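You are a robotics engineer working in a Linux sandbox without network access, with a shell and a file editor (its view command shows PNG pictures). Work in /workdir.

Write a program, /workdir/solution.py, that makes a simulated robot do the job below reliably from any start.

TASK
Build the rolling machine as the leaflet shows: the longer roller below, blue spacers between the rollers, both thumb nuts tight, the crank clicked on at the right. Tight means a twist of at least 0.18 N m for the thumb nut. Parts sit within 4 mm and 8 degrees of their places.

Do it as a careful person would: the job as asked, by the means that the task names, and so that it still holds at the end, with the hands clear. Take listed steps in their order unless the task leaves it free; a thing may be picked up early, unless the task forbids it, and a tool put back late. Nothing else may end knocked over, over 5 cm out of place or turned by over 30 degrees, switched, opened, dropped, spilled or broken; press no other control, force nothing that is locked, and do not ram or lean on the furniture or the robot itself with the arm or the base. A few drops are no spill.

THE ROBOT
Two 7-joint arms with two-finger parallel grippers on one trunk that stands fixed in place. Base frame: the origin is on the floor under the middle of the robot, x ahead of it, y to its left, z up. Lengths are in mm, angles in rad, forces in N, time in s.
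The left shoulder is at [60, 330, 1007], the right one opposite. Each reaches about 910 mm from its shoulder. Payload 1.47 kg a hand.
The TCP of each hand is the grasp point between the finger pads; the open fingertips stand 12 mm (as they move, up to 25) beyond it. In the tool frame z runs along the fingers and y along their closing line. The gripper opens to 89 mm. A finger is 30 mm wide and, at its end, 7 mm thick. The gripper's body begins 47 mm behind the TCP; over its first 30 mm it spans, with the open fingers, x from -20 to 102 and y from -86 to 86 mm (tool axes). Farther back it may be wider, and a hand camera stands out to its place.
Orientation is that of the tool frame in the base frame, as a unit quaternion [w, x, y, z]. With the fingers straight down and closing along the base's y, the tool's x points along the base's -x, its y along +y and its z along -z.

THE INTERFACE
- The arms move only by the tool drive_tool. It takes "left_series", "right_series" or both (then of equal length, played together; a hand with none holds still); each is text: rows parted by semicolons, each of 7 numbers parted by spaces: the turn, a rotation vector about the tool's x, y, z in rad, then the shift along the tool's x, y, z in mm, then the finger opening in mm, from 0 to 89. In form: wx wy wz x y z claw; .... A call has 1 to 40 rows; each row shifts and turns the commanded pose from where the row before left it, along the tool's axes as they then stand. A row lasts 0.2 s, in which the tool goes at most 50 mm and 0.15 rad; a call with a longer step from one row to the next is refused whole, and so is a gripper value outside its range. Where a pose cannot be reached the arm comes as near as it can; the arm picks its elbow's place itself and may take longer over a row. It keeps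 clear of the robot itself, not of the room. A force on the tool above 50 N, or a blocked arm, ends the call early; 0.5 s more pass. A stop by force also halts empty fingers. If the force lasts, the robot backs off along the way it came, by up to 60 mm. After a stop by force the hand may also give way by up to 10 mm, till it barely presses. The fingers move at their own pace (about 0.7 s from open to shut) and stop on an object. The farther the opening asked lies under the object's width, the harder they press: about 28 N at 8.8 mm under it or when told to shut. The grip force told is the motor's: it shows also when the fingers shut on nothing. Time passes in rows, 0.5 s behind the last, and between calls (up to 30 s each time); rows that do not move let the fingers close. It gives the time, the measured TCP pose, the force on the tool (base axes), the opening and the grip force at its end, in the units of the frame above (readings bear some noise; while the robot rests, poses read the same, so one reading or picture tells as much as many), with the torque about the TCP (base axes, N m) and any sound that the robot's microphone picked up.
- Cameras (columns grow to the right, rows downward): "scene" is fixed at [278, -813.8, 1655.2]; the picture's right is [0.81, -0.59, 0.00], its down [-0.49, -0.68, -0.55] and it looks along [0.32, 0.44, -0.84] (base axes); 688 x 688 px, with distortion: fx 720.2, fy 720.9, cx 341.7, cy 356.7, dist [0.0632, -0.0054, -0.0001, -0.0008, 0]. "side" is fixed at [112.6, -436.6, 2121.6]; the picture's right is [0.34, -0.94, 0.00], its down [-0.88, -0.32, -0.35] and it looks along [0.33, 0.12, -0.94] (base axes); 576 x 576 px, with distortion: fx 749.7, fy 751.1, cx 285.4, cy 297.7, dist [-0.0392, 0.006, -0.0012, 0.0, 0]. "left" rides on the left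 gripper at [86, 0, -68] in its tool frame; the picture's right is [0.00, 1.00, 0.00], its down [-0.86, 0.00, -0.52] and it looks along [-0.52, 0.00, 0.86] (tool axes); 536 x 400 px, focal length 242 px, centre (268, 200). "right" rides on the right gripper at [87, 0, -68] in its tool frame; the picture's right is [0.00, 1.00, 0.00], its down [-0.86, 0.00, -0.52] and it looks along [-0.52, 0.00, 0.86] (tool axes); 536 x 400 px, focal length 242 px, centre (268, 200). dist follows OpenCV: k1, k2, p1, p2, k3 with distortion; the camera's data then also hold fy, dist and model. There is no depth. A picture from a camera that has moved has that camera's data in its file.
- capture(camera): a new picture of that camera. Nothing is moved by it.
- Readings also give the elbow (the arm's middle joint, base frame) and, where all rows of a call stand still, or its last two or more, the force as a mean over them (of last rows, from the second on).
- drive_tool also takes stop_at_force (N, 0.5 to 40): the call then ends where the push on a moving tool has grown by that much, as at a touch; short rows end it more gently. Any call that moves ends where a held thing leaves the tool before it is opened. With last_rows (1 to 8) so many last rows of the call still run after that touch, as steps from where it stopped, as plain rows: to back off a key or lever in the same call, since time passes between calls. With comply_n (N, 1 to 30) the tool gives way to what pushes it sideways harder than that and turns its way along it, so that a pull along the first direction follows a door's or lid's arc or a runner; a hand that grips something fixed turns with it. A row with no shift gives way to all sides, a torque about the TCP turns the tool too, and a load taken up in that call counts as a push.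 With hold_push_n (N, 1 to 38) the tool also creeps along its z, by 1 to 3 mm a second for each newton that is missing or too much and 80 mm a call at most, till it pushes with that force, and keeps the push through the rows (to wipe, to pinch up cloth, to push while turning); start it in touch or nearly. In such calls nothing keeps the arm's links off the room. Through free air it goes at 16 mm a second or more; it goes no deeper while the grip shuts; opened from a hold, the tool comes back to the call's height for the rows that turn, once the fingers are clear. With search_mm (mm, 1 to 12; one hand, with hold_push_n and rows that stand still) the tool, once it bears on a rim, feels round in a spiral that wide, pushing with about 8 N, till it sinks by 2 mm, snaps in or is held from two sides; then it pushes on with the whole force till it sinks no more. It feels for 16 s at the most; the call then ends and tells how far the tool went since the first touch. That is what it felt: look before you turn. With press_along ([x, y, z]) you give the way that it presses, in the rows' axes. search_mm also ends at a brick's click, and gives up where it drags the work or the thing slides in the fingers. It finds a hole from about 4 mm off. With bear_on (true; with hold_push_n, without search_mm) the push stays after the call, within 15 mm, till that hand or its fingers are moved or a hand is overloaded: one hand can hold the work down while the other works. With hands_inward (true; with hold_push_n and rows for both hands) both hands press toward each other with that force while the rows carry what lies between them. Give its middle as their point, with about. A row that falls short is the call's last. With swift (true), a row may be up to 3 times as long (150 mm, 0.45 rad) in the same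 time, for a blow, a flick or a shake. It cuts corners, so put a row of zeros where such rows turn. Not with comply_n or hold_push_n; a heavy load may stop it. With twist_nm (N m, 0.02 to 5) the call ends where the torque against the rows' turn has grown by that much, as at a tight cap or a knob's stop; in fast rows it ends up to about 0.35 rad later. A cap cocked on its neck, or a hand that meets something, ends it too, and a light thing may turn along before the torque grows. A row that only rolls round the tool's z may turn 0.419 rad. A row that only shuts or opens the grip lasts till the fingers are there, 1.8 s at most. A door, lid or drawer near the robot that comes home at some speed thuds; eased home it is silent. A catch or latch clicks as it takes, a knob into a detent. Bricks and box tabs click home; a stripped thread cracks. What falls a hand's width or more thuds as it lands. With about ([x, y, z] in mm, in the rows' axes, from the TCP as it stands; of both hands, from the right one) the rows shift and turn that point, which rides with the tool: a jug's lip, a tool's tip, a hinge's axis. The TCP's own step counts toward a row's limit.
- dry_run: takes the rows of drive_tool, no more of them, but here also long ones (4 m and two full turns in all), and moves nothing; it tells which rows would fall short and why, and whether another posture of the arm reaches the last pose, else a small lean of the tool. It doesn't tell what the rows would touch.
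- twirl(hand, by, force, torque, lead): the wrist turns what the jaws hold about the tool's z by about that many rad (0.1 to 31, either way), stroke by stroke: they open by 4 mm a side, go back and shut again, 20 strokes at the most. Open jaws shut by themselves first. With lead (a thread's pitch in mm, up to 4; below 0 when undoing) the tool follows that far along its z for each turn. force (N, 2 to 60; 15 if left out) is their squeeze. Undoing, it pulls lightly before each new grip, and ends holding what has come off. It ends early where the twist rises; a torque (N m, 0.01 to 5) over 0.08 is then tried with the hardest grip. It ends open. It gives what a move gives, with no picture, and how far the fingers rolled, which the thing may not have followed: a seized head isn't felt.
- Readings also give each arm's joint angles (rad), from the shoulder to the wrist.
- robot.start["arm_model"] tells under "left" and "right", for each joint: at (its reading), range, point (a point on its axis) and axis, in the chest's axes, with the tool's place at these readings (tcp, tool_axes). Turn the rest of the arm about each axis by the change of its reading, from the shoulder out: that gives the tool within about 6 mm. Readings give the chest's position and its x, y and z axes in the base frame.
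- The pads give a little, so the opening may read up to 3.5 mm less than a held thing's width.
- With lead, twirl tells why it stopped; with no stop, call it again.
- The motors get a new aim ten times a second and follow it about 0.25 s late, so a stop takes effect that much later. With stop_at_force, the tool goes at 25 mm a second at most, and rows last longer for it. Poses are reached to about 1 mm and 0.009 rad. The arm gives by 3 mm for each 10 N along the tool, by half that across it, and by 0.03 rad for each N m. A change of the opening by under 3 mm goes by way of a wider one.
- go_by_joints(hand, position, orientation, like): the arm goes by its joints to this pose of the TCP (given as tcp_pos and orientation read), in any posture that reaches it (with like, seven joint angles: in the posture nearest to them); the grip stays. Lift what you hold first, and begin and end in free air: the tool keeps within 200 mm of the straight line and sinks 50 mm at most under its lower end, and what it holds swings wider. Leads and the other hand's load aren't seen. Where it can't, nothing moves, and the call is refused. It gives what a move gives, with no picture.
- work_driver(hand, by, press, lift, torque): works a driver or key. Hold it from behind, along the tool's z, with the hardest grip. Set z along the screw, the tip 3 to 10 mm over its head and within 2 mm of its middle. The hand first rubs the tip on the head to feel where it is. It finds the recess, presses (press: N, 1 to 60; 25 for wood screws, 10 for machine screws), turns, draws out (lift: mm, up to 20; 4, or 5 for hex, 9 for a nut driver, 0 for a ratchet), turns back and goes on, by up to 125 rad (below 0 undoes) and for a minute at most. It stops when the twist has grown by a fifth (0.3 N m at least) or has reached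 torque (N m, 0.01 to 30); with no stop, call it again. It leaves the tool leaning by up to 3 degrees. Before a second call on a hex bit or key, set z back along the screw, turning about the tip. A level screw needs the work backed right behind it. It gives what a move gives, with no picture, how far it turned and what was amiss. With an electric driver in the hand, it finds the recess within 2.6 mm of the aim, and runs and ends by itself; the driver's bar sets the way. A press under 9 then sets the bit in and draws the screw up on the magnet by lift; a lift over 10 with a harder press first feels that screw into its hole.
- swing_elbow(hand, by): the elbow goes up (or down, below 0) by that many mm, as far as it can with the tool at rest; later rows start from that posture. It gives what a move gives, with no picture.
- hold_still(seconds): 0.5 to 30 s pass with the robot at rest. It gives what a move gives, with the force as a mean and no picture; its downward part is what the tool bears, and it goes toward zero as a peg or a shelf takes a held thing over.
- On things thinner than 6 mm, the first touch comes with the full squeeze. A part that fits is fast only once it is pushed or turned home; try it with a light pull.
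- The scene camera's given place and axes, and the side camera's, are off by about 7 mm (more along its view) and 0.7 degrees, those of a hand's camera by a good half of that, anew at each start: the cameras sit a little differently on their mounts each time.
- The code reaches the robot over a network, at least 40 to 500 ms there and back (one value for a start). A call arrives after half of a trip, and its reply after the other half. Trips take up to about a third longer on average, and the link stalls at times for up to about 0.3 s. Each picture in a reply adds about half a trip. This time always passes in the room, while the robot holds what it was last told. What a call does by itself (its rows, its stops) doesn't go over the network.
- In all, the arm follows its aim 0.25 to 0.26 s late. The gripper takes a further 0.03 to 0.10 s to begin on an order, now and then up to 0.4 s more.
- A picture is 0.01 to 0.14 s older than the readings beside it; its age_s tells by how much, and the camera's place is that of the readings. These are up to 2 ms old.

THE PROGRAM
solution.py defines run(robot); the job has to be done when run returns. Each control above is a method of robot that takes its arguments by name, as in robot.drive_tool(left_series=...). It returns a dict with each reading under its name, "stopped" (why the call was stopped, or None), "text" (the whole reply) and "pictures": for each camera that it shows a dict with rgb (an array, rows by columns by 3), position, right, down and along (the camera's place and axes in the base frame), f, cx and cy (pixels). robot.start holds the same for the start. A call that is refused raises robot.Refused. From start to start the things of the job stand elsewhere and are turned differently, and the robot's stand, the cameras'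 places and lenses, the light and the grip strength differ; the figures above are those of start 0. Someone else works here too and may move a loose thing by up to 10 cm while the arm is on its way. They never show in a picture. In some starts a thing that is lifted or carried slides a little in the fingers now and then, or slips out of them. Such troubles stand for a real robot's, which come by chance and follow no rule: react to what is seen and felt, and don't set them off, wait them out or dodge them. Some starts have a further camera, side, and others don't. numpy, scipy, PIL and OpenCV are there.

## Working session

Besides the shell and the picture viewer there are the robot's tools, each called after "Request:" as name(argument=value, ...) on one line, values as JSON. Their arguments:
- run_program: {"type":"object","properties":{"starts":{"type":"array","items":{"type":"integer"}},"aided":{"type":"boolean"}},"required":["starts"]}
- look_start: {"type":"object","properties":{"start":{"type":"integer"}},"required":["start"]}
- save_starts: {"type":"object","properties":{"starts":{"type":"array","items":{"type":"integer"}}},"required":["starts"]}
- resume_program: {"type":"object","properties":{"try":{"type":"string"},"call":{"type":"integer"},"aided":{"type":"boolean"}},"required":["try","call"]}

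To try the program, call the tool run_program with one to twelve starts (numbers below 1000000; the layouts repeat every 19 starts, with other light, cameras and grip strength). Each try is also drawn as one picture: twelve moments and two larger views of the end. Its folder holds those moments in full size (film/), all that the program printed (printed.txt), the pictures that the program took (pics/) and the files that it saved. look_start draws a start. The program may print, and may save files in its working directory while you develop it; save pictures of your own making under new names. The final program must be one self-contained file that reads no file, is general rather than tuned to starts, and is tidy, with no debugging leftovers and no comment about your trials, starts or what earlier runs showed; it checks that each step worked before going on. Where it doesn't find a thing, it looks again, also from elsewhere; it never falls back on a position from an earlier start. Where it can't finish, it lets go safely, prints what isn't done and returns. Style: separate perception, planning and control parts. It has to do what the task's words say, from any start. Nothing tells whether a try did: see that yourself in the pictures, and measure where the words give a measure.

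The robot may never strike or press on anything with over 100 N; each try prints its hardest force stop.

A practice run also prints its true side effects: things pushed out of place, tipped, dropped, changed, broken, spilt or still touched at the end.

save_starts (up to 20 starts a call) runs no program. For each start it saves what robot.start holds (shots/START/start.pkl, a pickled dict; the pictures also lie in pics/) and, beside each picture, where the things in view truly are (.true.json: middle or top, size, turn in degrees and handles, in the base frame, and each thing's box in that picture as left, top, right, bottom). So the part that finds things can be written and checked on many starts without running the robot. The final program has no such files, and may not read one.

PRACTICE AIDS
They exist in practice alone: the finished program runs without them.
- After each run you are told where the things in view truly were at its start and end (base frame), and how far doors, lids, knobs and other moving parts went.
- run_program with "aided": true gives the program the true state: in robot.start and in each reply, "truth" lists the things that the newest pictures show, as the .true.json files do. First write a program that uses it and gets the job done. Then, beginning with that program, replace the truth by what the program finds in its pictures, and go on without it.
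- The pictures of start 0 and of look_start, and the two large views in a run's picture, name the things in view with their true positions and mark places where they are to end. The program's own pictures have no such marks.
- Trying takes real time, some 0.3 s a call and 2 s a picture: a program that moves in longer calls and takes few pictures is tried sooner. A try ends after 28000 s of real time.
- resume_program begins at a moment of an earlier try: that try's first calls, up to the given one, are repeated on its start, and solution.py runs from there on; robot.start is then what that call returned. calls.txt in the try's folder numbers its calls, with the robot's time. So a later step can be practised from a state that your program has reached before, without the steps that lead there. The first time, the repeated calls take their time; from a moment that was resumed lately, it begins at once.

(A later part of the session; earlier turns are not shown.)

```bash
cd /workdir && cat src/50_job.py; cat dev/hook.py dev/mk.sh
```

```text
# =============================================================================
# The job
# =============================================================================
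class Builder:
    def __init__(self, robot):
        self.robot = robot
        self.hand = Hand(robot, "right")
        self.kinematics = Kinematics(robot.start, "right")
        self.lens = Lens()
        self.frame = None
        self.leaflet = None
        self.loose, self.built = [], []
        self.held = None

    @property
    def table(self):
        return TABLE_GUESS if self.frame is None else self.frame[2, 3]

    def look(self):
        return View(self.hand.picture(), self.hand.pose, self.hand.width, self.lens)

    def look_from(self, position, side, tilt):
        self.travel(camera_pose(position, side, tilt))
        return self.look()

    def covers(self):
        return [*placed(FRAME + STUDS + PINS, self.frame), *(solid for part in self.built for solid in part.solids)]

    def obstacles(self, without=None):
        parts = [apply(part.pose, shape_points(part.kind)) for part in self.loose + self.built if part is not without]
        return np.concatenate([apply(self.frame, shape_points("frame")), self.leaflet_points, *parts])

    def overhead(self, tool):
        """The pose, raised till the hand and its load clear the machine."""
        solids = gripper_shape(28) + (placed(SHAPES[self.held.kind], self.held.pose) if self.held else [])
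        lowest = np.concatenate(placed(solids, tool))[:, 2].min()
        return shifted(tool, max(self.table + STUD_TOP + 22 - lowest, 0) * Z)

    def travel(self, goal):
        start = self.hand.pose
        up, over = self.overhead(start), self.overhead(goal)
        self.hand.move(up, *self.kinematics.turning_path(up, over))
        angles = self.kinematics.solve(over, 0.03)
        if angles is not None and (np.abs(angles - self.hand.reading("joint angles")).max() > 0.6 or difference(self.hand.pose, over)[0] > 8):
            self.hand.swing(over, angles)
        if difference(self.hand.pose, goal)[0] > 5:
            self.hand.move(goal, step=25, stop_at_force=10)

    def set_up(self):
        left = Hand(self.robot, "left")
        left.move(pose((330, 300, 1120), left.pose[:3, :3]))
        first = camera_pose((540, -440, 1120), 0, 30)
        self.hand.swing(first, self.kinematics.solve(first))
        self.lens.table_hue = learn_table_hue(self.look())
        views = [self.look(), self.look_from((560, -120, 1120), 0, 30)]
        frame = find_frame(views).pose
        rounds = [self.look_from(frame[:3, 3] + offset, side, tilt) for side, tilt, offset in (
            (90, 10, (0, 40, 280)), (0, 0, (60, 0, 270)), (0, 30, (-30, 0, 280)), (-90, 25, (0, -20, 280)),
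            (-90, -15, (0, -170, 240)), (-150, -15, (-130, -70, 240)))]
        for reach in (15, 3):
            fit = fit_outline(rounds, FRAME, "red", frame, (20, 20, 10, 0, 0, 5), reach, calibrate=True)
            frame = fit.pose
        self.frame = frame
        views += [self.look_from(frame[:3, 3] + offset, 0, 25) for offset in ((-60, -220, 300), (0, 215, 290))]
        self.leaflet = find_leaflet(views + rounds, frame)
        self.leaflet_points = surface_points(self.leaflet, 12.0)
        for kind in SHAPES:
            found = find_parts(views + rounds[:2], kind, WORKSPACE, self.table, [*self.covers(), self.leaflet])
            self.loose += found[:2 if kind in ("spacer", "pressure block", "thumb nut") else 1]
        note("frame", frame, fit.support, self.lens.mount, [(p.kind, p.pose, p.support) for p in self.loose])

    def plan(self, part, target):
        obstacles = self.obstacles(part)
        options = []
        for grip in fitting_grips(part.kind):
            tool = part.pose @ grip.tool
            gap = clearance(tool, grip.opening, obstacles, self.table)
            angles = self.kinematics.solve(tool)
            if gap < 2 or angles is None:
                note("  no grip", gap, angles)
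                continue
            for symmetry in symmetries(part.kind):
                end = target @ symmetry @ grip.tool
                last = self.kinematics.solve(end)
                if last is not None:
                    options.append((grip.cost + 0.3 * abs(angles[6]) + abs(last[6]) - min(gap, 12) / 4, len(options), grip, target @ symmetry))
        if not options:
            raise Mishap(f"no grip on the {part.kind}")
        return min(options)[2:]

    def pick(self, part, grip):
        self.hand.opening = min(grip.opening + 20, OPEN)
        views = []
        for height in (85, 32):
            goal = shifted(part.pose @ grip.tool, height * Z)
            self.travel(goal) if not views else self.hand.move(goal, step=20)
            views.append(self.look())
            seen = refit(views, part, self.covers())
            note("  seen", seen.support, inverse(part.pose) @ seen.pose)
            show(views[-1], seen.solids)
            part.pose = seen.pose
        tool = part.pose @ grip.tool
        self.hand.opening = grip.opening
        self.hand.move(shifted(tool, 24 * Z))
        self.hand.settle(shifted(tool, 24 * Z), 2)
        self.hand.feel(-22 * Z, 5, 5)
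        self.hand.settle(tool, 2)
        width = self.hand.set_opening(0)
        held = inverse(self.hand.pose) @ part.pose
        note("  gripped", width, held @ grip.tool)
        self.loose.remove(part)
        self.held = Part(part.kind, held)
        self.hand.shift(30 * Z, step=10)

    def in_hand(self, view):
        part = self.held
        shape = placed(SHAPES[part.kind], pose(rotation=part.pose[:3, :3]))
        guess = view.tool @ pose(part.pose[:3, 3])
        fit = fit_outline([view], shape, MATERIALS[part.kind], guess, (1.5, 1, 1, 1, 2, 1), 3)
        note("  in hand", fit.support, fit.points, inverse(guess) @ fit.pose)
        part.pose = inverse(view.tool) @ fit.pose @ pose(rotation=part.pose[:3, :3])

    def local_frame(self, view):
        covers = [*placed(SHAPES[self.held.kind], view.tool @ self.held.pose), *self.covers()[len(FRAME):]]
        fit = fit_outline([view], FRAME, "red", self.frame, (1.5, 1.5, 0.5, 0, 0, 0.1), 3, covers)
        note("  frame", fit.support, fit.points, inverse(self.frame) @ fit.pose)
        show(view, covers[:len(SHAPES[self.held.kind])], placed(FRAME, fit.pose))
        return fit.pose

    def bring(self, kind, end, back):
        """Fetches the part and holds it `back` from its seat; returns the tool pose at which it is seated."""
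        part = next(part for part in self.loose if part.kind == kind)
        grip, target = self.plan(part, self.frame @ seat(kind, end))
        self.pick(part, grip)
        self.travel(shifted(target, back * 1.0 + (22 if kind in ("spacer", "pressure block") else 8) * back / np.linalg.norm(back)) @ inverse(self.held.pose))
        view = self.look()
        self.in_hand(view)
        target = self.local_frame(view) @ inverse(self.frame) @ target
        self.hand.settle(shifted(target, back) @ inverse(self.held.pose))
        note("  above", inverse(shifted(target, back)) @ self.hand.pose @ self.held.pose)
        return grip, target

    def let_go(self, grip, target, away=40 * Z):
        self.hand.set_opening(grip.width + 12)
        self.built.append(Part(self.held.kind, target))
        self.held = None
        self.hand.shift(away, step=15)
        show(self.look(), self.built[-1].solids)

    def roller(self, kind):
        height = seat(kind)[2, 3]
        grip, target = self.bring(kind, 0, (POST_TOP + 14 + 3 - height) * Z)
        note("  left", self.hand.feel(-(POST_TOP + 14 + 3 - height + 2) * Z, 10) - 2)
        self.let_go(grip, target, 80 * Z)

    def slider(self, kind, end):
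        grip, target = self.bring(kind, end, (POST_TOP + 2 - seat(kind)[2, 3]) * Z)
        depth = (5.5 if kind == "spacer" else 9.5)
        note("  left", self.hand.feel(-(2 + depth) * Z, 10, 1.5))
        self.let_go(grip, target)

    def bridge(self):
        grip, target = self.bring("bridge plate", 0, (STUD_TOP + 3 - POST_TOP) * Z)
        note("  left", self.hand.feel(-(STUD_TOP + 3 - POST_TOP + 2) * Z, 10, 2) - 2)
        self.let_go(grip, target)

    def nut(self, end):
        grip, target = self.bring("thumb nut", end, (STUD_TOP + 3 - POST_TOP - 8) * Z)
        note("  left", self.hand.feel(-8 * Z, 4, 1))
        for _ in range(4):
            self.hand.take(self.robot.twirl(hand="right", by=31, lead=1.0, torque=0.25))
            note(self.hand.reply["text"][:500])
            if self.hand.reply["stopped"]:
                break
        self.let_go(grip, target)

    def feed(self):
        grip, target = self.bring("feed plate", 0, (PIN_TOP + 4 - LEDGE_TOP) * Z)
        note("  left", self.hand.feel(-(PIN_TOP + 4 - LEDGE_TOP + 2) * Z, 10, 2) - 2)
        self.let_go(grip, target, 90 * Z)

    def relay(self, kind):
        part = next(part for part in self.loose if part.kind == kind)
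        obstacles = self.obstacles(part)
        spot = pose((520, self.frame[1, 3] - 220, self.table), turn(Z, 30))
        options = []
        for grip in carrying_grips(kind):
            ends = [self.kinematics.solve(place @ grip.tool) for place in (part.pose, spot)]
            if all(angles is not None for angles in ends):
                gap = min(clearance(place @ grip.tool, grip.opening, obstacles, self.table) for place in (part.pose, spot))
                if gap > 3:
                    options.append((grip.cost - min(gap, 12) / 4, len(options), grip))
        grip = min(options)[2]
        self.pick(part, grip)
        self.travel(shifted(spot, 10 * Z) @ inverse(self.held.pose))
        self.hand.settle(shifted(spot, 10 * Z) @ inverse(self.held.pose), 1)
        note("  left", self.hand.feel(-14 * Z, 4, 2) - 4)
        self.let_go(grip, spot, 60 * Z)
        self.loose.append(self.built.pop())

    def crank(self):
        axis = self.frame[:3, 1]
        grip, target = self.bring("crank", 0, -(STUB_END - STUB_ROOT + 4) * axis)
        note("  left", self.hand.feel(20 * axis, 10, 1) - 2)
        note(self.hand.reply["text"][:700])
        show(self.look())
        note("  left", self.hand.feel(14 * axis, 25, 1))
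        note(self.hand.reply["text"][:700])
        show(self.look())
        note("  left", self.hand.feel(-5 * axis, 4, 1))
        self.let_go(grip, target, -50 * self.hand.pose[:3, 2])


def run(robot):
    builder = Builder(robot)
    for name, *arguments in STEPS:
        mark(builder)
        note("STEP", name, arguments)
        getattr(builder, name)(*arguments)


STEPS = [("set_up",), ("roller", "drive roller"), ("slider", "spacer", LEFT), ("slider", "spacer", RIGHT), ("roller", "plain roller"),
         ("slider", "pressure block", LEFT), ("slider", "pressure block", RIGHT), ("bridge",), ("nut", LEFT), ("nut", RIGHT),
         ("feed",), ("relay", "crank"), ("crank",)]


# ---- development hooks (not part of the final program) ----
import pickle as _pk, builtins as _b, traceback as _tb
np.set_printoptions(suppress=True, linewidth=250, precision=2)
_log = open('log.txt', 'w'); _n = [0, 0, 0]
def _fmt(a):
    if isinstance(a, np.ndarray) and a.shape == (4, 4):
        return '<%s %s>' % (a[:3, 3].round(1), np.degrees(rotation_vector(a)).round(1))
    if isinstance(a, (list, tuple)): return '(' + ' '.join(_fmt(x) for x in a) + ')'
    if isinstance(a, (float, np.floating)): return '%.2f' % a
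    return str(a)
def note(*a):
    _log.write(' '.join(_fmt(x) for x in a) + '\n'); _log.flush()
def show(v, *sets):
    im = (255 * (v.image[..., ::-1] / 255) ** 0.7).astype(np.uint8); k = 2
    im = cv2.resize(im, None, fx=k, fy=k, interpolation=cv2.INTER_CUBIC)
    for n, sol in enumerate(sets):
        if len(sol):
            for a in outline(v, sol, v.hand)[1]: cv2.circle(im, tuple(np.int32(((a + .5) * k - .5) * 16)), 8, [(0, 255, 255), (255, 255, 0), (255, 0, 255)][n % 3], -1, cv2.LINE_AA, 4)
    cv2.imwrite('show%03d.jpg' % _n[0], im); note('    SHOW', _n[0]); _n[0] += 1
def mark(b):
    d = {k: v for k, v in b.__dict__.items() if k not in ('robot', 'hand')}
    def plain(v):
        if isinstance(v, list): return [plain(x) for x in v]
        if hasattr(v, '__dict__'): return ('@', type(v).__name__, {k: plain(x) for k, x in v.__dict__.items()})
        return v
    _pk.dump({k: plain(v) for k, v in d.items()}, open('state%03d.pkl' % _n[1], 'wb')); note('MARK', _n[1])
def _restore(b, blob):
    import base64, zlib
    def back(v):
        if isinstance(v, list): return [back(x) for x in v]
        if isinstance(v, tuple) and len(v) == 3 and isinstance(v[0], str) and v[0] == '@':
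            o = object.__new__(globals()[v[1]]); o.__dict__.update({k: back(x) for k, x in v[2].items()}); return o
        return v
    b.__dict__.update({k: back(v) for k, v in _pk.loads(zlib.decompress(base64.b64decode(blob))).items()})
class _Spy:
    def __init__(s, r): s._r = r; s.start = r.start; s.Refused = r.Refused; s.last = r.start
    def __getattr__(s, name):
        f = getattr(s._r, name)
        def g(**k):
            _n[1] += 1
            try: r = f(**k)
            except s.Refused as e:
                note('      #%d' % _n[1], name, 'REFUSED', e); raise
            if name == 'capture':
                _pk.dump(dict(pictures=r['pictures'], truth=r.get('truth'), state={k: v for k, v in s.last.items() if k not in ('pictures', 'arm_model')}), open('shot%03d.pkl' % _n[2], 'wb')); note('      #%d' % _n[1], 'SHOT', _n[2]); _n[2] += 1
            elif 'right_tcp_pos' in r:
                s.last = r
                note('      #%d' % _n[1], name, len(k.get('right_series', '').split(';')), {a: b for a, b in k.items() if 'series' not in a and a not in ('hand', 'like', 'position', 'orientation')} or '', 't', r['time'], r['right_tcp_pos'], 'F', r['right_contact_force'], 'M', r['right_torque'], 'w', r['right_gripper_width'], r['right_gripper_force'], 'q', np.round(r['right_joint angles'], 1), r['stopped'] or '', {a: b for a, b in r.items() if a not in s.start and a != 'truth' and 'mean force' not in a and 'joints allow' not in a} or '')
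            else: note('      #%d' % _n[1], name, r['text'][:400])
            return r
        return g
_run = run
def run(robot):
    try: _run(_Spy(robot))
    except Exception: note(_tb.format_exc()); print(_tb.format_exc()[-600:])
#!/bin/sh
cd /workdir && cat src/*.py dev/hook.py "$@" > solution.py && python3 -c "import ast;ast.parse(open('solution.py').read())" && wc -l solution.py
```

```bash
cd /workdir && ls runs runs/008_start2 | head -80; ls runs/008_start2/film; ls shots | head -30; ls shots/0 shots/0/pics; cat shots/0/pics/000_scene.true.json | head -c 3000; ls pics
```

```text
runs:
002_start0
003_start0
004_start0
005_start1
005_start10
005_start11
005_start13
005_start15
005_start16
005_start17
005_start2
005_start4
005_start7
006_start0
007_start0
008_start0
008_start2

runs/008_start2:
calls.txt
film
film.png
log.txt
pics
printed.txt
shot000.pkl
shot001.pkl
shot002.pkl
shot003.pkl
shot004.pkl
shot005.pkl
shot006.pkl
shot007.pkl
shot008.pkl
shot009.pkl
shot010.pkl
shot011.pkl
shot012.pkl
shot013.pkl
shot014.pkl
shot015.pkl
shot016.pkl
shot017.pkl
shot018.pkl
shot019.pkl
shot020.pkl
shot021.pkl
shot022.pkl
shot023.pkl
shot024.pkl
shot025.pkl
shot026.pkl
shot027.pkl
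shot028.pkl
shot029.pkl
shot030.pkl
shot031.pkl
shot032.pkl
shot033.pkl
shot034.pkl
shot035.pkl
shot036.pkl
shot037.pkl
shot038.pkl
shot039.pkl
shot040.pkl
shot041.pkl
shot042.pkl
shot043.pkl
shot044.pkl
shot045.pkl
shot046.pkl
shot047.pkl
shot048.pkl
shot049.pkl
shot050.pkl
shot051.pkl
shot052.pkl
shot053.pkl
00_0s.png
01_23s.png
02_51s.png
03_95s.png
04_121s.png
05_158s.png
06_199s.png
07_250s.png
08_317s.png
09_469s.png
10_655s.png
11_819s.png
0
1
10
11
12
13
14
15
16
17
18
2
3
4
5
6
7
8
9
shots/0:
pics
start.pkl

shots/0/pics:
000_left.json
000_left.png
000_left.true.json
000_right.json
000_right.png
000_right.true.json
000_scene.json
000_scene.png
000_scene.true.json
000_side.json
000_side.png
000_side.true.json
{"time_s": 0.0, "things": [{"name": "drive roller", "centre": [466.0, -67.0, 762.0], "size": [28.0, 28.0, 205.0], "yaw": 168.0, "tilt": 90, "foot_top_z": [747.0, 777.0], "box": [131, 239, 177, 339]}, {"name": "plain roller", "centre": [537.0, -72.0, 762.0], "size": [28.0, 28.0, 186.0], "yaw": 168.0, "tilt": 90, "foot_top_z": [747.0, 777.0], "box": [174, 226, 220, 316]}, {"name": "bridge plate", "centre": [614.0, -89.0, 764.0], "size": [190.0, 56.0, 8.0], "yaw": -102.0, "tilt": 0, "foot_top_z": [760.0, 768.0], "box": [208, 207, 268, 301]}, {"name": "feed plate", "centre": [707.0, -109.0, 768.0], "size": [190.0, 46.0, 16.0], "yaw": -102.0, "tilt": 0, "foot_top_z": [760.0, 776.0], "box": [264, 194, 334, 283]}, {"name": "gap spacer", "centre": [472.0, -472.0, 747.0], "size": [14.0, 24.0, 14.0], "yaw": -122.0, "tilt": 0, "foot_top_z": [740.0, 754.0], "box": [298, 480, 316, 494]}, {"name": "pressure block", "centre": [677.0, -565.0, 749.0], "size": [14.0, 24.0, 18.0], "yaw": 69.0, "tilt": 0, "foot_top_z": [740.0, 758.0], "box": [459, 446, 479, 464]}, {"name": "gap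 spacer", "centre": [533.0, -530.0, 747.0], "size": [14.0, 24.0, 14.0], "yaw": -67.0, "tilt": 0, "foot_top_z": [740.0, 754.0], "box": [361, 485, 377, 504]}, {"name": "pressure block", "centre": [588.0, -504.0, 749.0], "size": [14.0, 24.0, 18.0], "yaw": 180.0, "tilt": 0, "foot_top_z": [740.0, 758.0], "box": [382, 447, 397, 467]}, {"name": "crank", "centre": [770.0, -568.0, 761.0], "size": [64.0, 22.0, 42.0], "yaw": 136.0, "tilt": 0, "foot_top_z": [740.0, 782.0], "box": [496, 403, 545, 433]}, {"name": "thumb nut", "centre": [428.0, -659.0, 747.0], "size": [28.0, 28.0, 14.0], "yaw": -89.0, "tilt": 0, "foot_top_z": [740.0, 754.0], "box": [352, 614, 377, 640]}, {"name": "thumb nut", "centre": [554.0, -575.0, 747.0], "size": [28.0, 28.0, 14.0], "yaw": -61.0, "tilt": 0, "foot_top_z": [740.0, 754.0], "box": [392, 500, 414, 523]}, {"name": "parts rack", "centre": [597.0, -85.0, 750.0], "size": [150.0, 325.0, 20.0], "yaw": -102.0, "tilt": 0, "foot_top_z": [740.0, 760.0], "box": [122, 204, 344, 333]}, {"name": "roof spot", "centre": [410.0, 155.0, 746.0], "size": [19.0, 19.0, 12.0], "yaw": -90.0, "tilt": 0, "foot_top_z": [740.0, 752.0]}, {"name": "chimney", "centre": [555.0, 148.0, 771.0], "size": [24.0, 24.0, 42.0], "yaw": -90.0, "tilt": 0, "foot_top_z": [750.0, 792.0], "box": [129, 166, 146, 188]}, {"name": "roof spot", "centre": [470.0, 155.0, 746.0], "size": [19.0, 19.0, 12.0], "yaw": -90.0, "tilt": 0, "foot_top_z": [740.0, 752.0], "box": [89, 204, 102, 215]}]}a.png
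b.png
c.png
m0.png
m1.png
m2.png
m3.png
```

View /workdir/start0/pics/000_scene.png

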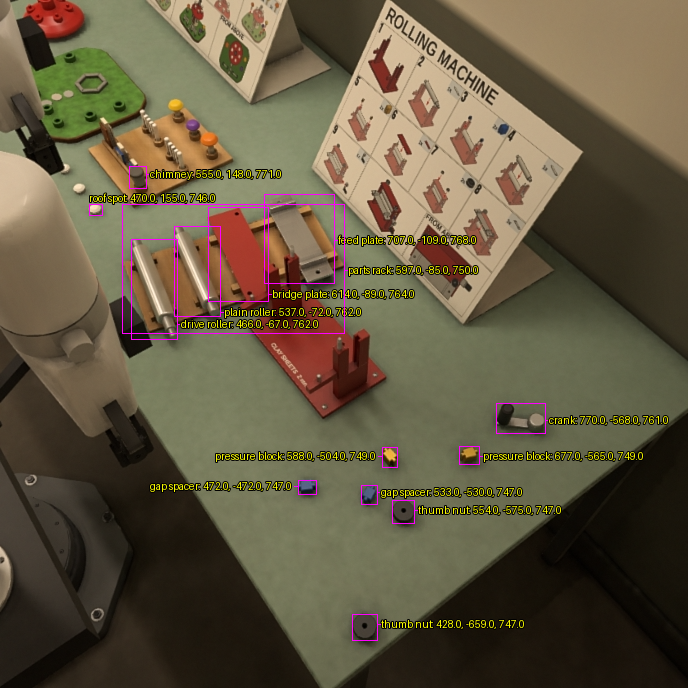

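```bash
cd /workdir && grep -n "^frame\|no grip\|STEP" runs/008_start0/log.txt | cut -c1-900; echo; sed -n '/MARK 249/,$p' runs/008_start2/log.txt | cut -c1-260
```

```text
2:STEP set_up ()
31:frame <[ 609.5 -298.8  740.2] [0.  0.  0.1]> 0.85 [ 3.93  1.1   9.49 -0.   -0.   -0.  ] ((drive roller <[467.  -57.1 761.6] [  0.   0. -12.]> 0.62) (plain roller <[535.8 -70.3 761.2] [  0.    0.  167.9]> 0.49) (bridge plate <[613.6 -87.4 760.2] [  0.   0. 168.]> 0.82) (feed plate <[ 706.4 -107.   759.6] [  0.    0.  167.9]> 0.77) (spacer <[ 472.3 -470.5  740. ] [  0.    0.  149.6]> 0.90) (spacer <[ 532.4 -528.1  740. ] [ 0.   0.  22.4]> 0.86) (pressure block <[ 587.3 -502.2  739.9] [ 0.   0.  90.8]> 0.80) (pressure block <[ 676.1 -562.8  740. ] [  0.    0.  160.1]> 0.80) (thumb nut <[ 553.9 -573.8  740.2] [ 0.   0.  -4.1]> 0.68) (thumb nut <[ 766.  -560.8  740.2] [ 0.   0.  -0.3]> 0.39) (crank <[ 783.1 -580.7  740.2] [  0.    0.  134.7]> 0.57))
33:STEP roller (drive roller)
70:STEP slider (spacer 1)
107:STEP slider (spacer -1)
143:STEP roller (plain roller)
180:STEP slider (pressure block 1)
216:STEP slider (pressure block -1)
217:  no grip 20.71 None
254:STEP bridge ()
291:STEP nut (1)
370:STEP nut (-1)
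371:  no grip -3.46 None
372:  no grip -3.42 None
373:  no grip -3.44 None
374:  no grip -2.54 None
375:  no grip 6.87 None
376:  no grip 4.62 None
377:  no grip -3.46 None
378:  no grip -3.42 None
379:  no grip -3.44 None
380:  no grip -2.54 None
381:  no grip 6.87 None
382:  no grip 4.62 None
397:    raise Mishap(f"no grip on the {part.kind}")
398:<run_path>.Mishap: no grip on the thumb nut

MARK 249
STEP feed ()
      #250 drive_tool 9  t 703.70 (579.00 -51.20 935.70) F (0.40 1.10 -0.60) M (0.02 0.00 0.01) w 39.60 0.10 q [ 0.4  0.4  0.2  1.6 -0.1  1.2  0.3]  
      #251 drive_tool 3 {'stop_at_force': 10} t 706.80 (582.70 -52.20 875.10) F (0.30 0.30 -0.10) M (-0.03 0.02 0.02) w 39.60 0.00 q [ 0.3  0.5  0.2  1.6 -0.1  1.   0.3]  
      #252 SHOT 47
  seen 0.80 <[ 1.   0.1 -1.1] [0.  0.  0.3]>
    SHOW 36
      #253 drive_tool 3  t 708.40 (582.60 -51.80 822.80) F (0.30 0.80 -0.50) M (-0.02 0.04 0.00) w 39.60 0.00 q [ 0.3  0.6  0.2  1.7 -0.1  0.9  0.3]  
      #254 SHOT 48
  seen 0.79 <[-0.1 -0.  -0.2] [ 0.   0.  -0.3]>
    SHOW 37
      #255 drive_tool 1  t 710.30 (581.70 -51.60 812.80) F (-0.70 0.10 0.20) M (0.00 0.03 -0.01) w 19.40 0.10 q [ 0.4  0.6  0.2  1.7 -0.1  0.9  0.3]  
      #256 drive_tool 1  t 711.10 (582.40 -52.40 812.70) F (-0.10 -0.10 0.10) M (0.00 -0.02 0.02) w 19.40 0.00 q [ 0.4  0.6  0.2  1.7 -0.1  0.9  0.3]  
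      #257 drive_tool 1  t 712.00 (582.30 -52.30 812.70) F (-0.70 0.70 -0.20) M (0.01 0.01 -0.02) w 19.40 0.00 q [ 0.4  0.6  0.2  1.7 -0.1  0.9  0.3]  
      #258 drive_tool 5 {'stop_at_force': 5} t 713.60 (581.70 -51.80 791.00) F (-0.70 0.00 -0.80) M (0.02 0.00 0.00) w 19.40 0.00 q [ 0.4  0.6  0.2  1.7 -0.1  0.8  0.3]  
      #259 drive_tool 1  t 714.40 (581.60 -51.70 790.20) F (0.20 0.30 0.50) M (0.01 -0.01 -0.02) w 19.40 0.20 q [ 0.4  0.6  0.2  1.7 -0.1  0.8  0.3]  
      #260 drive_tool 1  t 715.20 (581.50 -51.80 789.10) F (0.00 -0.20 -0.30) M (0.01 -0.01 0.03) w 19.40 0.00 q [ 0.4  0.6  0.2  1.7 -0.1  0.8  0.3]  
      #261 drive_tool 1  t 716.50 (581.50 -51.90 789.10) F (0.40 0.20 0.20) M (-0.02 0.00 -0.06) w 5.80 19.90 q [ 0.4  0.6  0.2  1.7 -0.1  0.8  0.3]  
  gripped 5.80 <[ 0.3  0.1 -0.5] [0. 0. 0.]>
      #262 drive_tool 4  t 717.90 (582.00 -52.60 820.00) F (0.40 -0.40 -0.70) M (-0.04 -0.04 -0.01) w 5.80 19.00 q [ 0.4  0.6  0.2  1.7 -0.1  0.9  0.3]  
      #263 drive_tool 11  t 720.70 (456.60 -317.30 937.50) F (0.30 0.50 -1.40) M (-0.08 0.01 0.04) w 5.80 19.30 q [ 0.1 -0.2 -0.   2.4 -0.   1.   0. ]  
      #264 drive_tool 3 {'stop_at_force': 10} t 722.80 (459.00 -316.80 917.30) F (-0.10 -0.70 0.20) M (-0.11 -0.02 -0.03) w 5.80 19.10 q [ 0.1 -0.2 -0.   2.4 -0.   0.9  0. ] stopped in row 2 (right hand): the force on the tool changed by as much as was asked; 
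      #265 SHOT 49
  in hand 0.74 266 <[-0.   0.4  1.4] [-1.   1.6 -0.4]>
  frame 0.82 176 <[ 0.2  0.9 -0.4] [0.  0.  0.1]>
    SHOW 38
      #266 drive_tool 4  t 724.70 (466.00 -315.00 917.00) F (-1.30 0.50 1.50) M (-0.04 0.02 0.02) w 5.80 19.00 q [ 0.1 -0.2 -0.   2.4 -0.   0.9  0.1] stopped in row 4 (right hand): the force on the tool passed its limit at 59 N (the readings are from after the
      #267 drive_tool 4  t 726.00 (468.40 -316.20 916.90) F (-1.10 -0.10 2.80) M (-0.13 0.05 -0.01) w 5.80 19.30 q [ 0.1 -0.2 -0.   2.4 -0.   0.9  0.1] stopped in row 4 (right hand): the force on the tool passed its limit at 62 N (the readings are from after t
      #268 drive_tool 4  t 727.30 (470.60 -316.40 916.80) F (-1.60 0.20 5.40) M (-0.13 0.01 0.01) w 5.80 19.50 q [ 0.1 -0.2 -0.   2.4 -0.   0.9  0.1] stopped in row 4 (right hand): the force on the tool passed its limit at 71 N (the readings are from after the
      #269 drive_tool 4  t 728.60 (472.00 -316.20 917.10) F (-1.90 0.80 6.10) M (-0.08 0.04 -0.04) w 5.80 19.30 q [ 0.1 -0.2 -0.   2.4 -0.   0.9  0.1] stopped in row 4 (right hand): the force on the tool passed its limit at 56 N (the readings are from after th
  above <[16.  -1.6 51.1] [-1.2 -4.1 -0.4]>
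      #270 drive_tool 11 {'stop_at_force': 10} t 730.10 (472.90 -316.50 917.20) F (-1.60 -0.30 4.20) M (-0.11 0.01 -0.02) w 5.80 19.60 q [ 0.1 -0.2 -0.   2.4 -0.   0.9  0.1] stopped in row 5 (right hand): the force on the tool changed by as much as was asked; 
  left 18.10
      #271 drive_tool 1  t 731.60 (473.60 -316.10 918.00) F (-0.70 -0.50 4.40) M (-0.05 -0.05 0.02) w 16.00 0.10 q [ 0.1 -0.2 -0.   2.4 -0.   0.9  0.1]  {'stops so far': '4, the hardest at 71 N'}
      #272 drive_tool 7  t 733.60 (472.10 -316.70 1006.20) F (-0.20 0.70 0.50) M (0.01 0.01 0.00) w 16.00 0.00 q [ 0.1 -0.2 -0.   2.2 -0.   1.1  0.1]  {'stops so far': '4, the hardest at 71 N'}
      #273 SHOT 50
    SHOW 39
MARK 273
STEP relay (crank)
      #274 drive_tool 13  t 740.40 (514.70 -389.70 933.50) F (0.90 -0.70 -0.20) M (0.01 -0.01 -0.03) w 60.00 0.00 q [-0.1  0.  -0.   2.1  0.   1.   1.5]  {'stops so far': '4, the hardest at 71 N'}
      #275 drive_tool 4 {'stop_at_force': 10} t 744.20 (513.10 -390.30 853.80) F (-0.80 0.50 0.10) M (-0.01 0.00 0.01) w 60.00 0.10 q [-0.1  0.1 -0.   2.3  0.   0.8  1.5]  {'stops so far': '4, the hardest at 71 N'}
      #276 SHOT 51
  seen 0.51 <[ 0.5 -0.3 -0.1] [0.  0.  0.6]>
    SHOW 40
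      #277 drive_tool 3  t 745.80 (516.80 -389.10 806.70) F (-3.60 1.20 13.10) M (0.50 -0.10 0.15) w 60.00 0.00 q [-0.1  0.2 -0.   2.3  0.   0.6  1.4]  {'stops so far': '4, the hardest at 71 N'}
      #278 SHOT 52
  seen 0.39 <[ 0.2  0.3 -0.2] [ 0.   0.  -0.6]>
    SHOW 41
      #279 drive_tool 1  t 747.20 (517.80 -387.70 805.90) F (-10.90 6.30 36.70) M (1.19 -0.29 0.59) w 39.90 0.00 q [-0.1  0.2 -0.   2.3  0.1  0.6  1.4]  {'stops so far': '4, the hardest at 71 N'}
      #280 drive_tool 1  t 748.10 (519.40 -388.70 805.90) F (-2.40 -2.30 4.10) M (0.40 -0.09 0.14) w 39.90 0.00 q [-0.1  0.2 -0.   2.3  0.1  0.6  1.4] stopped in row 1 (right hand): the force on the tool passed its limit at 62 N (the readings are from after th
      #281 drive_tool 1  t 749.00 (518.20 -390.00 806.30) F (-12.30 1.00 33.60) M (1.63 -0.39 0.51) w 39.90 0.10 q [-0.1  0.2 -0.   2.3  0.   0.6  1.4]  {'stops so far': '5, the hardest at 71 N'}
      #282 drive_tool 5 {'stop_at_force': 5} t 750.00 (519.20 -390.30 805.60) F (-0.90 -0.90 2.90) M (0.21 -0.01 0.03) w 39.90 0.00 q [-0.1  0.2 -0.   2.3  0.1  0.6  1.4] stopped in row 2 (right hand): the force on the tool changed by as much as was asked; the
      #283 drive_tool 3  t 751.30 (523.10 -389.70 803.80) F (1.30 -4.30 -1.40) M (0.25 0.09 0.08) w 39.90 0.10 q [-0.2  0.2  0.   2.3  0.1  0.6  1.3] stopped in row 3 (right hand): the force on the tool passed its limit at 71 N (the readings are from after the
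      #284 drive_tool 3  t 752.50 (521.70 -390.70 791.80) F (-12.00 -0.30 42.40) M (2.10 -0.09 0.47) w 39.90 0.10 q [-0.1  0.3 -0.   2.3  0.1  0.6  1.4]  {'stops so far': '6, the hardest at 71 N'}
      #285 drive_tool 1  t 753.80 (521.40 -390.20 791.50) F (-10.80 -0.90 40.20) M (1.99 -0.17 0.52) w 0.00 15.70 q [-0.1  0.3 -0.   2.3  0.1  0.6  1.4]  {'stops so far': '6, the hardest at 71 N'}
  gripped 0.00 <[ 1.4  7.4 23.4] [-1.8  2.1  0.7]>
      #286 drive_tool 4  t 755.20 (516.00 -392.30 796.30) F (3.70 -3.40 -1.90) M (0.19 0.29 -0.18) w 0.00 15.90 q [-0.1  0.3 -0.   2.3 -0.   0.6  1.5]  {'stops so far': '6, the hardest at 71 N'}
      #287 drive_tool 21  t 760.00 (517.20 -458.80 963.60) F (0.00 0.50 -0.90) M (0.00 0.03 0.02) w 0.00 15.90 q [-0.2  0.1 -0.1  2.   0.   1.1 -0.5]  {'stops so far': '6, the hardest at 71 N'}
      #288 drive_tool 7 {'stop_at_force': 10} t 767.20 (519.30 -463.40 801.60) F (0.20 0.30 0.40) M (-0.01 0.01 0.01) w 0.00 16.10 q [-0.2  0.3 -0.1  2.2  0.1  0.7 -0.5]  {'stops so far': '6, the hardest at 71 N'}
      #289 drive_tool 1  t 768.00 (518.40 -461.90 802.30) F (0.60 0.90 0.00) M (-0.01 0.01 -0.03) w 0.00 16.40 q [-0.2  0.3 -0.1  2.2  0.1  0.7 -0.5]  {'stops so far': '6, the hardest at 71 N'}
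      #290 drive_tool 8 {'stop_at_force': 4} t 770.20 (518.50 -461.80 788.50) F (-0.50 0.50 -0.40) M (-0.01 0.00 -0.01) w 0.00 16.40 q [-0.2  0.3 -0.1  2.2  0.1  0.7 -0.5]  {'stops so far': '6, the hardest at 71 N'}
  left -3.58
      #291 drive_tool 1  t 771.50 (518.40 -461.90 788.50) F (-0.10 -0.80 -0.20) M (0.02 0.03 -0.01) w 34.20 0.00 q [-0.2  0.3 -0.1  2.2  0.1  0.7 -0.5]  {'stops so far': '6, the hardest at 71 N'}
      #292 drive_tool 5  t 773.10 (518.90 -461.70 848.70) F (-0.20 -1.00 -0.50) M (0.03 0.00 -0.02) w 34.20 0.00 q [-0.2  0.2 -0.1  2.1  0.1  0.8 -0.5]  {'stops so far': '6, the hardest at 71 N'}
      #293 SHOT 53
    SHOW 42
MARK 293
STEP crank ()
      #294 drive_tool 10  t 776.00 (511.50 -473.00 937.40) F (-0.40 0.30 -0.50) M (0.01 -0.06 0.02) w 60.00 0.00 q [-0.2 -0.1 -0.3  2.4  1.1  0.7 -1.9]  {'stops so far': '6, the hardest at 71 N'}
      #295 drive_tool 4 {'stop_at_force': 10} t 779.90 (513.00 -473.20 855.70) F (0.10 0.50 0.80) M (-0.01 0.00 0.04) w 60.00 0.10 q [-0.2  0.1 -0.3  2.4  1.4  0.7 -2.2]  {'stops so far': '6, the hardest at 71 N'}
      #296 SHOT 54
  seen 0.00 <[0. 0. 0.] [0. 0. 0.]>
    SHOW 43
      #297 drive_tool 3  t 781.40 (512.70 -472.20 803.30) F (0.10 0.20 -0.40) M (0.01 0.00 0.01) w 60.00 0.10 q [-0.2  0.2 -0.3  2.4  1.6  0.7 -2.4]  {'stops so far': '6, the hardest at 71 N'}
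      #298 SHOT 55
  seen 0.00 <[0. 0. 0.] [0. 0. 0.]>
    SHOW 44
      #299 drive_tool 1  t 783.00 (512.70 -473.40 794.90) F (0.30 0.80 0.00) M (0.01 0.01 0.01) w 39.90 0.20 q [-0.2  0.3 -0.3  2.4  1.6  0.7 -2.4]  {'stops so far': '6, the hardest at 71 N'}
      #300 drive_tool 1  t 783.80 (512.60 -473.30 795.00) F (0.60 -0.60 -0.50) M (-0.02 -0.04 -0.03) w 39.90 0.10 q [-0.2  0.3 -0.3  2.4  1.6  0.7 -2.4]  {'stops so far': '6, the hardest at 71 N'}
      #301 drive_tool 5 {'stop_at_force': 5} t 785.40 (512.40 -474.20 774.10) F (1.10 -0.60 0.40) M (0.03 0.01 0.03) w 39.90 0.00 q [-0.2  0.3 -0.3  2.4  1.7  0.7 -2.5]  {'stops so far': '6, the hardest at 71 N'}
      #302 drive_tool 1  t 786.20 (512.30 -474.10 770.80) F (0.00 1.00 -0.40) M (-0.01 0.00 0.00) w 39.90 0.10 q [-0.2  0.3 -0.3  2.4  1.7  0.7 -2.5]  {'stops so far': '6, the hardest at 71 N'}
      #303 drive_tool 1  t 787.10 (513.00 -473.40 771.90) F (0.30 -0.30 -0.40) M (-0.01 0.01 -0.02) w 39.90 0.00 q [-0.2  0.3 -0.3  2.4  1.7  0.7 -2.5]  {'stops so far': '6, the hardest at 71 N'}
      #304 drive_tool 1  t 788.30 (513.10 -473.40 771.90) F (0.50 0.30 -0.10) M (0.03 -0.01 0.02) w 0.10 16.70 q [-0.2  0.3 -0.3  2.4  1.7  0.7 -2.5]  {'stops so far': '6, the hardest at 71 N'}
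  gripped 0.10 <[-0.7 -0.4  0.4] [0.1 0.1 0.1]>
      #305 drive_tool 4  t 789.70 (512.90 -473.40 801.10) F (-0.20 0.60 -0.20) M (-0.02 0.01 -0.03) w 0.10 16.10 q [-0.2  0.3 -0.3  2.4  1.6  0.7 -2.4]  {'stops so far': '6, the hardest at 71 N'}
      #306 drive_tool 24  t 795.20 (510.90 -404.10 970.60) F (-0.50 -0.20 -0.50) M (-0.04 -0.03 0.00) w 0.10 16.80 q [-0.2  0.2 -0.4  1.9  0.7  1.6  0.8]  {'stops so far': '6, the hardest at 71 N'}
      #307 drive_tool 7 {'stop_at_force': 10} t 801.90 (511.10 -405.20 818.50) F (-0.40 -0.50 -0.90) M (0.02 0.00 0.04) w 0.10 16.60 q [-0.2  0.5 -0.3  2.   0.8  1.3  0.6]  {'stops so far': '6, the hardest at 71 N'}
      #308 SHOT 56
  in hand 0.00 74 <[0. 0. 0.] [0. 0. 0.]>
  frame 0.88 187 <[-0.9  0.9 -0.4] [0. 0. 0.]>
    SHOW 45
      #309 drive_tool 1  t 803.40 (509.30 -395.20 818.10) F (-0.10 0.10 0.90) M (-0.01 0.01 0.00) w 0.10 16.30 q [-0.2  0.5 -0.3  2.   0.8  1.3  0.6]  {'stops so far': '6, the hardest at 71 N'}
      #310 drive_tool 1  t 804.20 (510.20 -396.30 815.50) F (-0.80 -0.60 -0.30) M (-0.01 0.00 0.02) w 0.10 16.40 q [-0.2  0.5 -0.3  2.   0.8  1.3  0.6]  {'stops so far': '6, the hardest at 71 N'}
      #311 drive_tool 1  t 805.00 (510.90 -395.50 816.10) F (0.00 -0.10 0.20) M (0.02 0.00 -0.02) w 0.10 16.20 q [-0.2  0.5 -0.3  2.   0.8  1.3  0.6]  {'stops so far': '6, the hardest at 71 N'}
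      #312 drive_tool 1  t 805.90 (510.30 -394.80 816.80) F (-0.60 -0.90 1.00) M (0.00 0.04 0.00) w 0.10 16.60 q [-0.2  0.5 -0.3  2.   0.8  1.3  0.6]  {'stops so far': '6, the hardest at 71 N'}
  above <[ 0.4  0.4 -0.9] [-0.  -0.2 -0. ]>
      #313 drive_tool 21 {'stop_at_force': 10} t 809.80 (510.60 -388.40 817.70) F (-0.90 -1.40 0.60) M (-0.01 -0.01 -0.02) w 0.10 14.20 q [-0.2  0.4 -0.3  2.   0.9  1.3  0.6] stopped in row 16 (right hand): the force on the tool changed by as much as was asked
  left 10.91
time: 809.8
left_tcp_pos: [330.0, 301.0, 1120.0]
left_orientation: [0.0, 0.0, 1.0, 0.0]
left_contact_force: [-0.1, 0.4, -0.5]
left_torque: [-0.03, 0.0, -0.01]
left_gripper_width: 88.4
left_gripper_force: 0.1
left_joint angles: [0.476, -0.7, -0.225, 2.18, -0.145, 1.648, -2.85]
left_elbow: [-67.1, 408.8, 1267.8]
right_tcp_pos: [510.6, -388.4, 817.7]
right_orientation: [0.269, -0.651, 0.656, 0.27]
right_contact_force: [-0.9, -1.4, 0.6]
right_torque: [-0.01, -0.01, -0.02]
right_gripper_width: 0.1
right_gripper_force: 14.2
right_joint angles: [-0.175, 0.45, -0.295, 2.016, 0.855, 1.279, 0.6]
right_elbow: [226.4, -374.6, 1247.6]
right joints allow a turn about the tool's z of: [2.618, -3.84]
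chest 
      #314 SHOT 57
    SHOW 46
      #315 drive_tool 15 {'stop_at_force': 25} t 813.60 (509.70 -388.00 817.20) F (-0.90 -18.90 0.10) M (-0.17 -0.03 0.04) w 0.10 14.40 q [-0.2  0.4 -0.3  2.   0.9  1.3  0.6]  {'stops so far': '6, the hardest at 71 N'}
  left 13.60
time: 813.6
left_tcp_pos: [330.0, 300.6, 1120.2]
left_orientation: [0.0, 0.0, 1.0, 0.0]
left_contact_force: [-0.5, 0.1, -0.5]
left_torque: [-0.01, 0.01, 0.0]
left_gripper_width: 88.4
left_gripper_force: 0.0
left_joint angles: [0.476, -0.7, -0.225, 2.18, -0.145, 1.648, -2.85]
left_elbow: [-67.1, 408.8, 1267.8]
right_tcp_pos: [509.7, -388.0, 817.2]
right_orientation: [0.269, -0.649, 0.66, 0.266]
right_contact_force: [-0.9, -18.9, 0.1]
right_torque: [-0.17, -0.03, 0.04]
right_gripper_width: 0.1
right_gripper_force: 14.4
right_joint angles: [-0.168, 0.438, -0.297, 2.032, 0.86, 1.262, 0.604]
right_elbow: [225.7, -374.4, 1250.3]
right joints allow a turn about the tool's z of: [2.443, -3.84]
chest
      #316 SHOT 58
    SHOW 47
      #317 drive_tool 5 {'stop_at_force': 4} t 815.40 (509.40 -388.10 817.00) F (-2.30 -13.40 0.10) M (-0.11 0.02 0.03) w 0.10 13.90 q [-0.2  0.4 -0.3  2.   0.9  1.3  0.6]  {'stops so far': '6, the hardest at 71 N'}
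  left 4.90
      #318 drive_tool 1  t 816.90 (509.30 -387.90 817.30) F (-0.70 0.00 -0.20) M (-0.05 0.02 -0.01) w 34.00 0.10 q [-0.2  0.4 -0.3  2.   0.9  1.3  0.6]  {'stops so far': '6, the hardest at 71 N'}
      #319 drive_tool 4  t 818.30 (511.00 -413.30 851.90) F (-0.10 0.10 0.50) M (-0.04 0.00 0.03) w 34.00 0.10 q [-0.2  0.4 -0.3  2.   0.8  1.4  0.6]  {'stops so far': '6, the hardest at 71 N'}
      #320 SHOT 59
    SHOW 48
```

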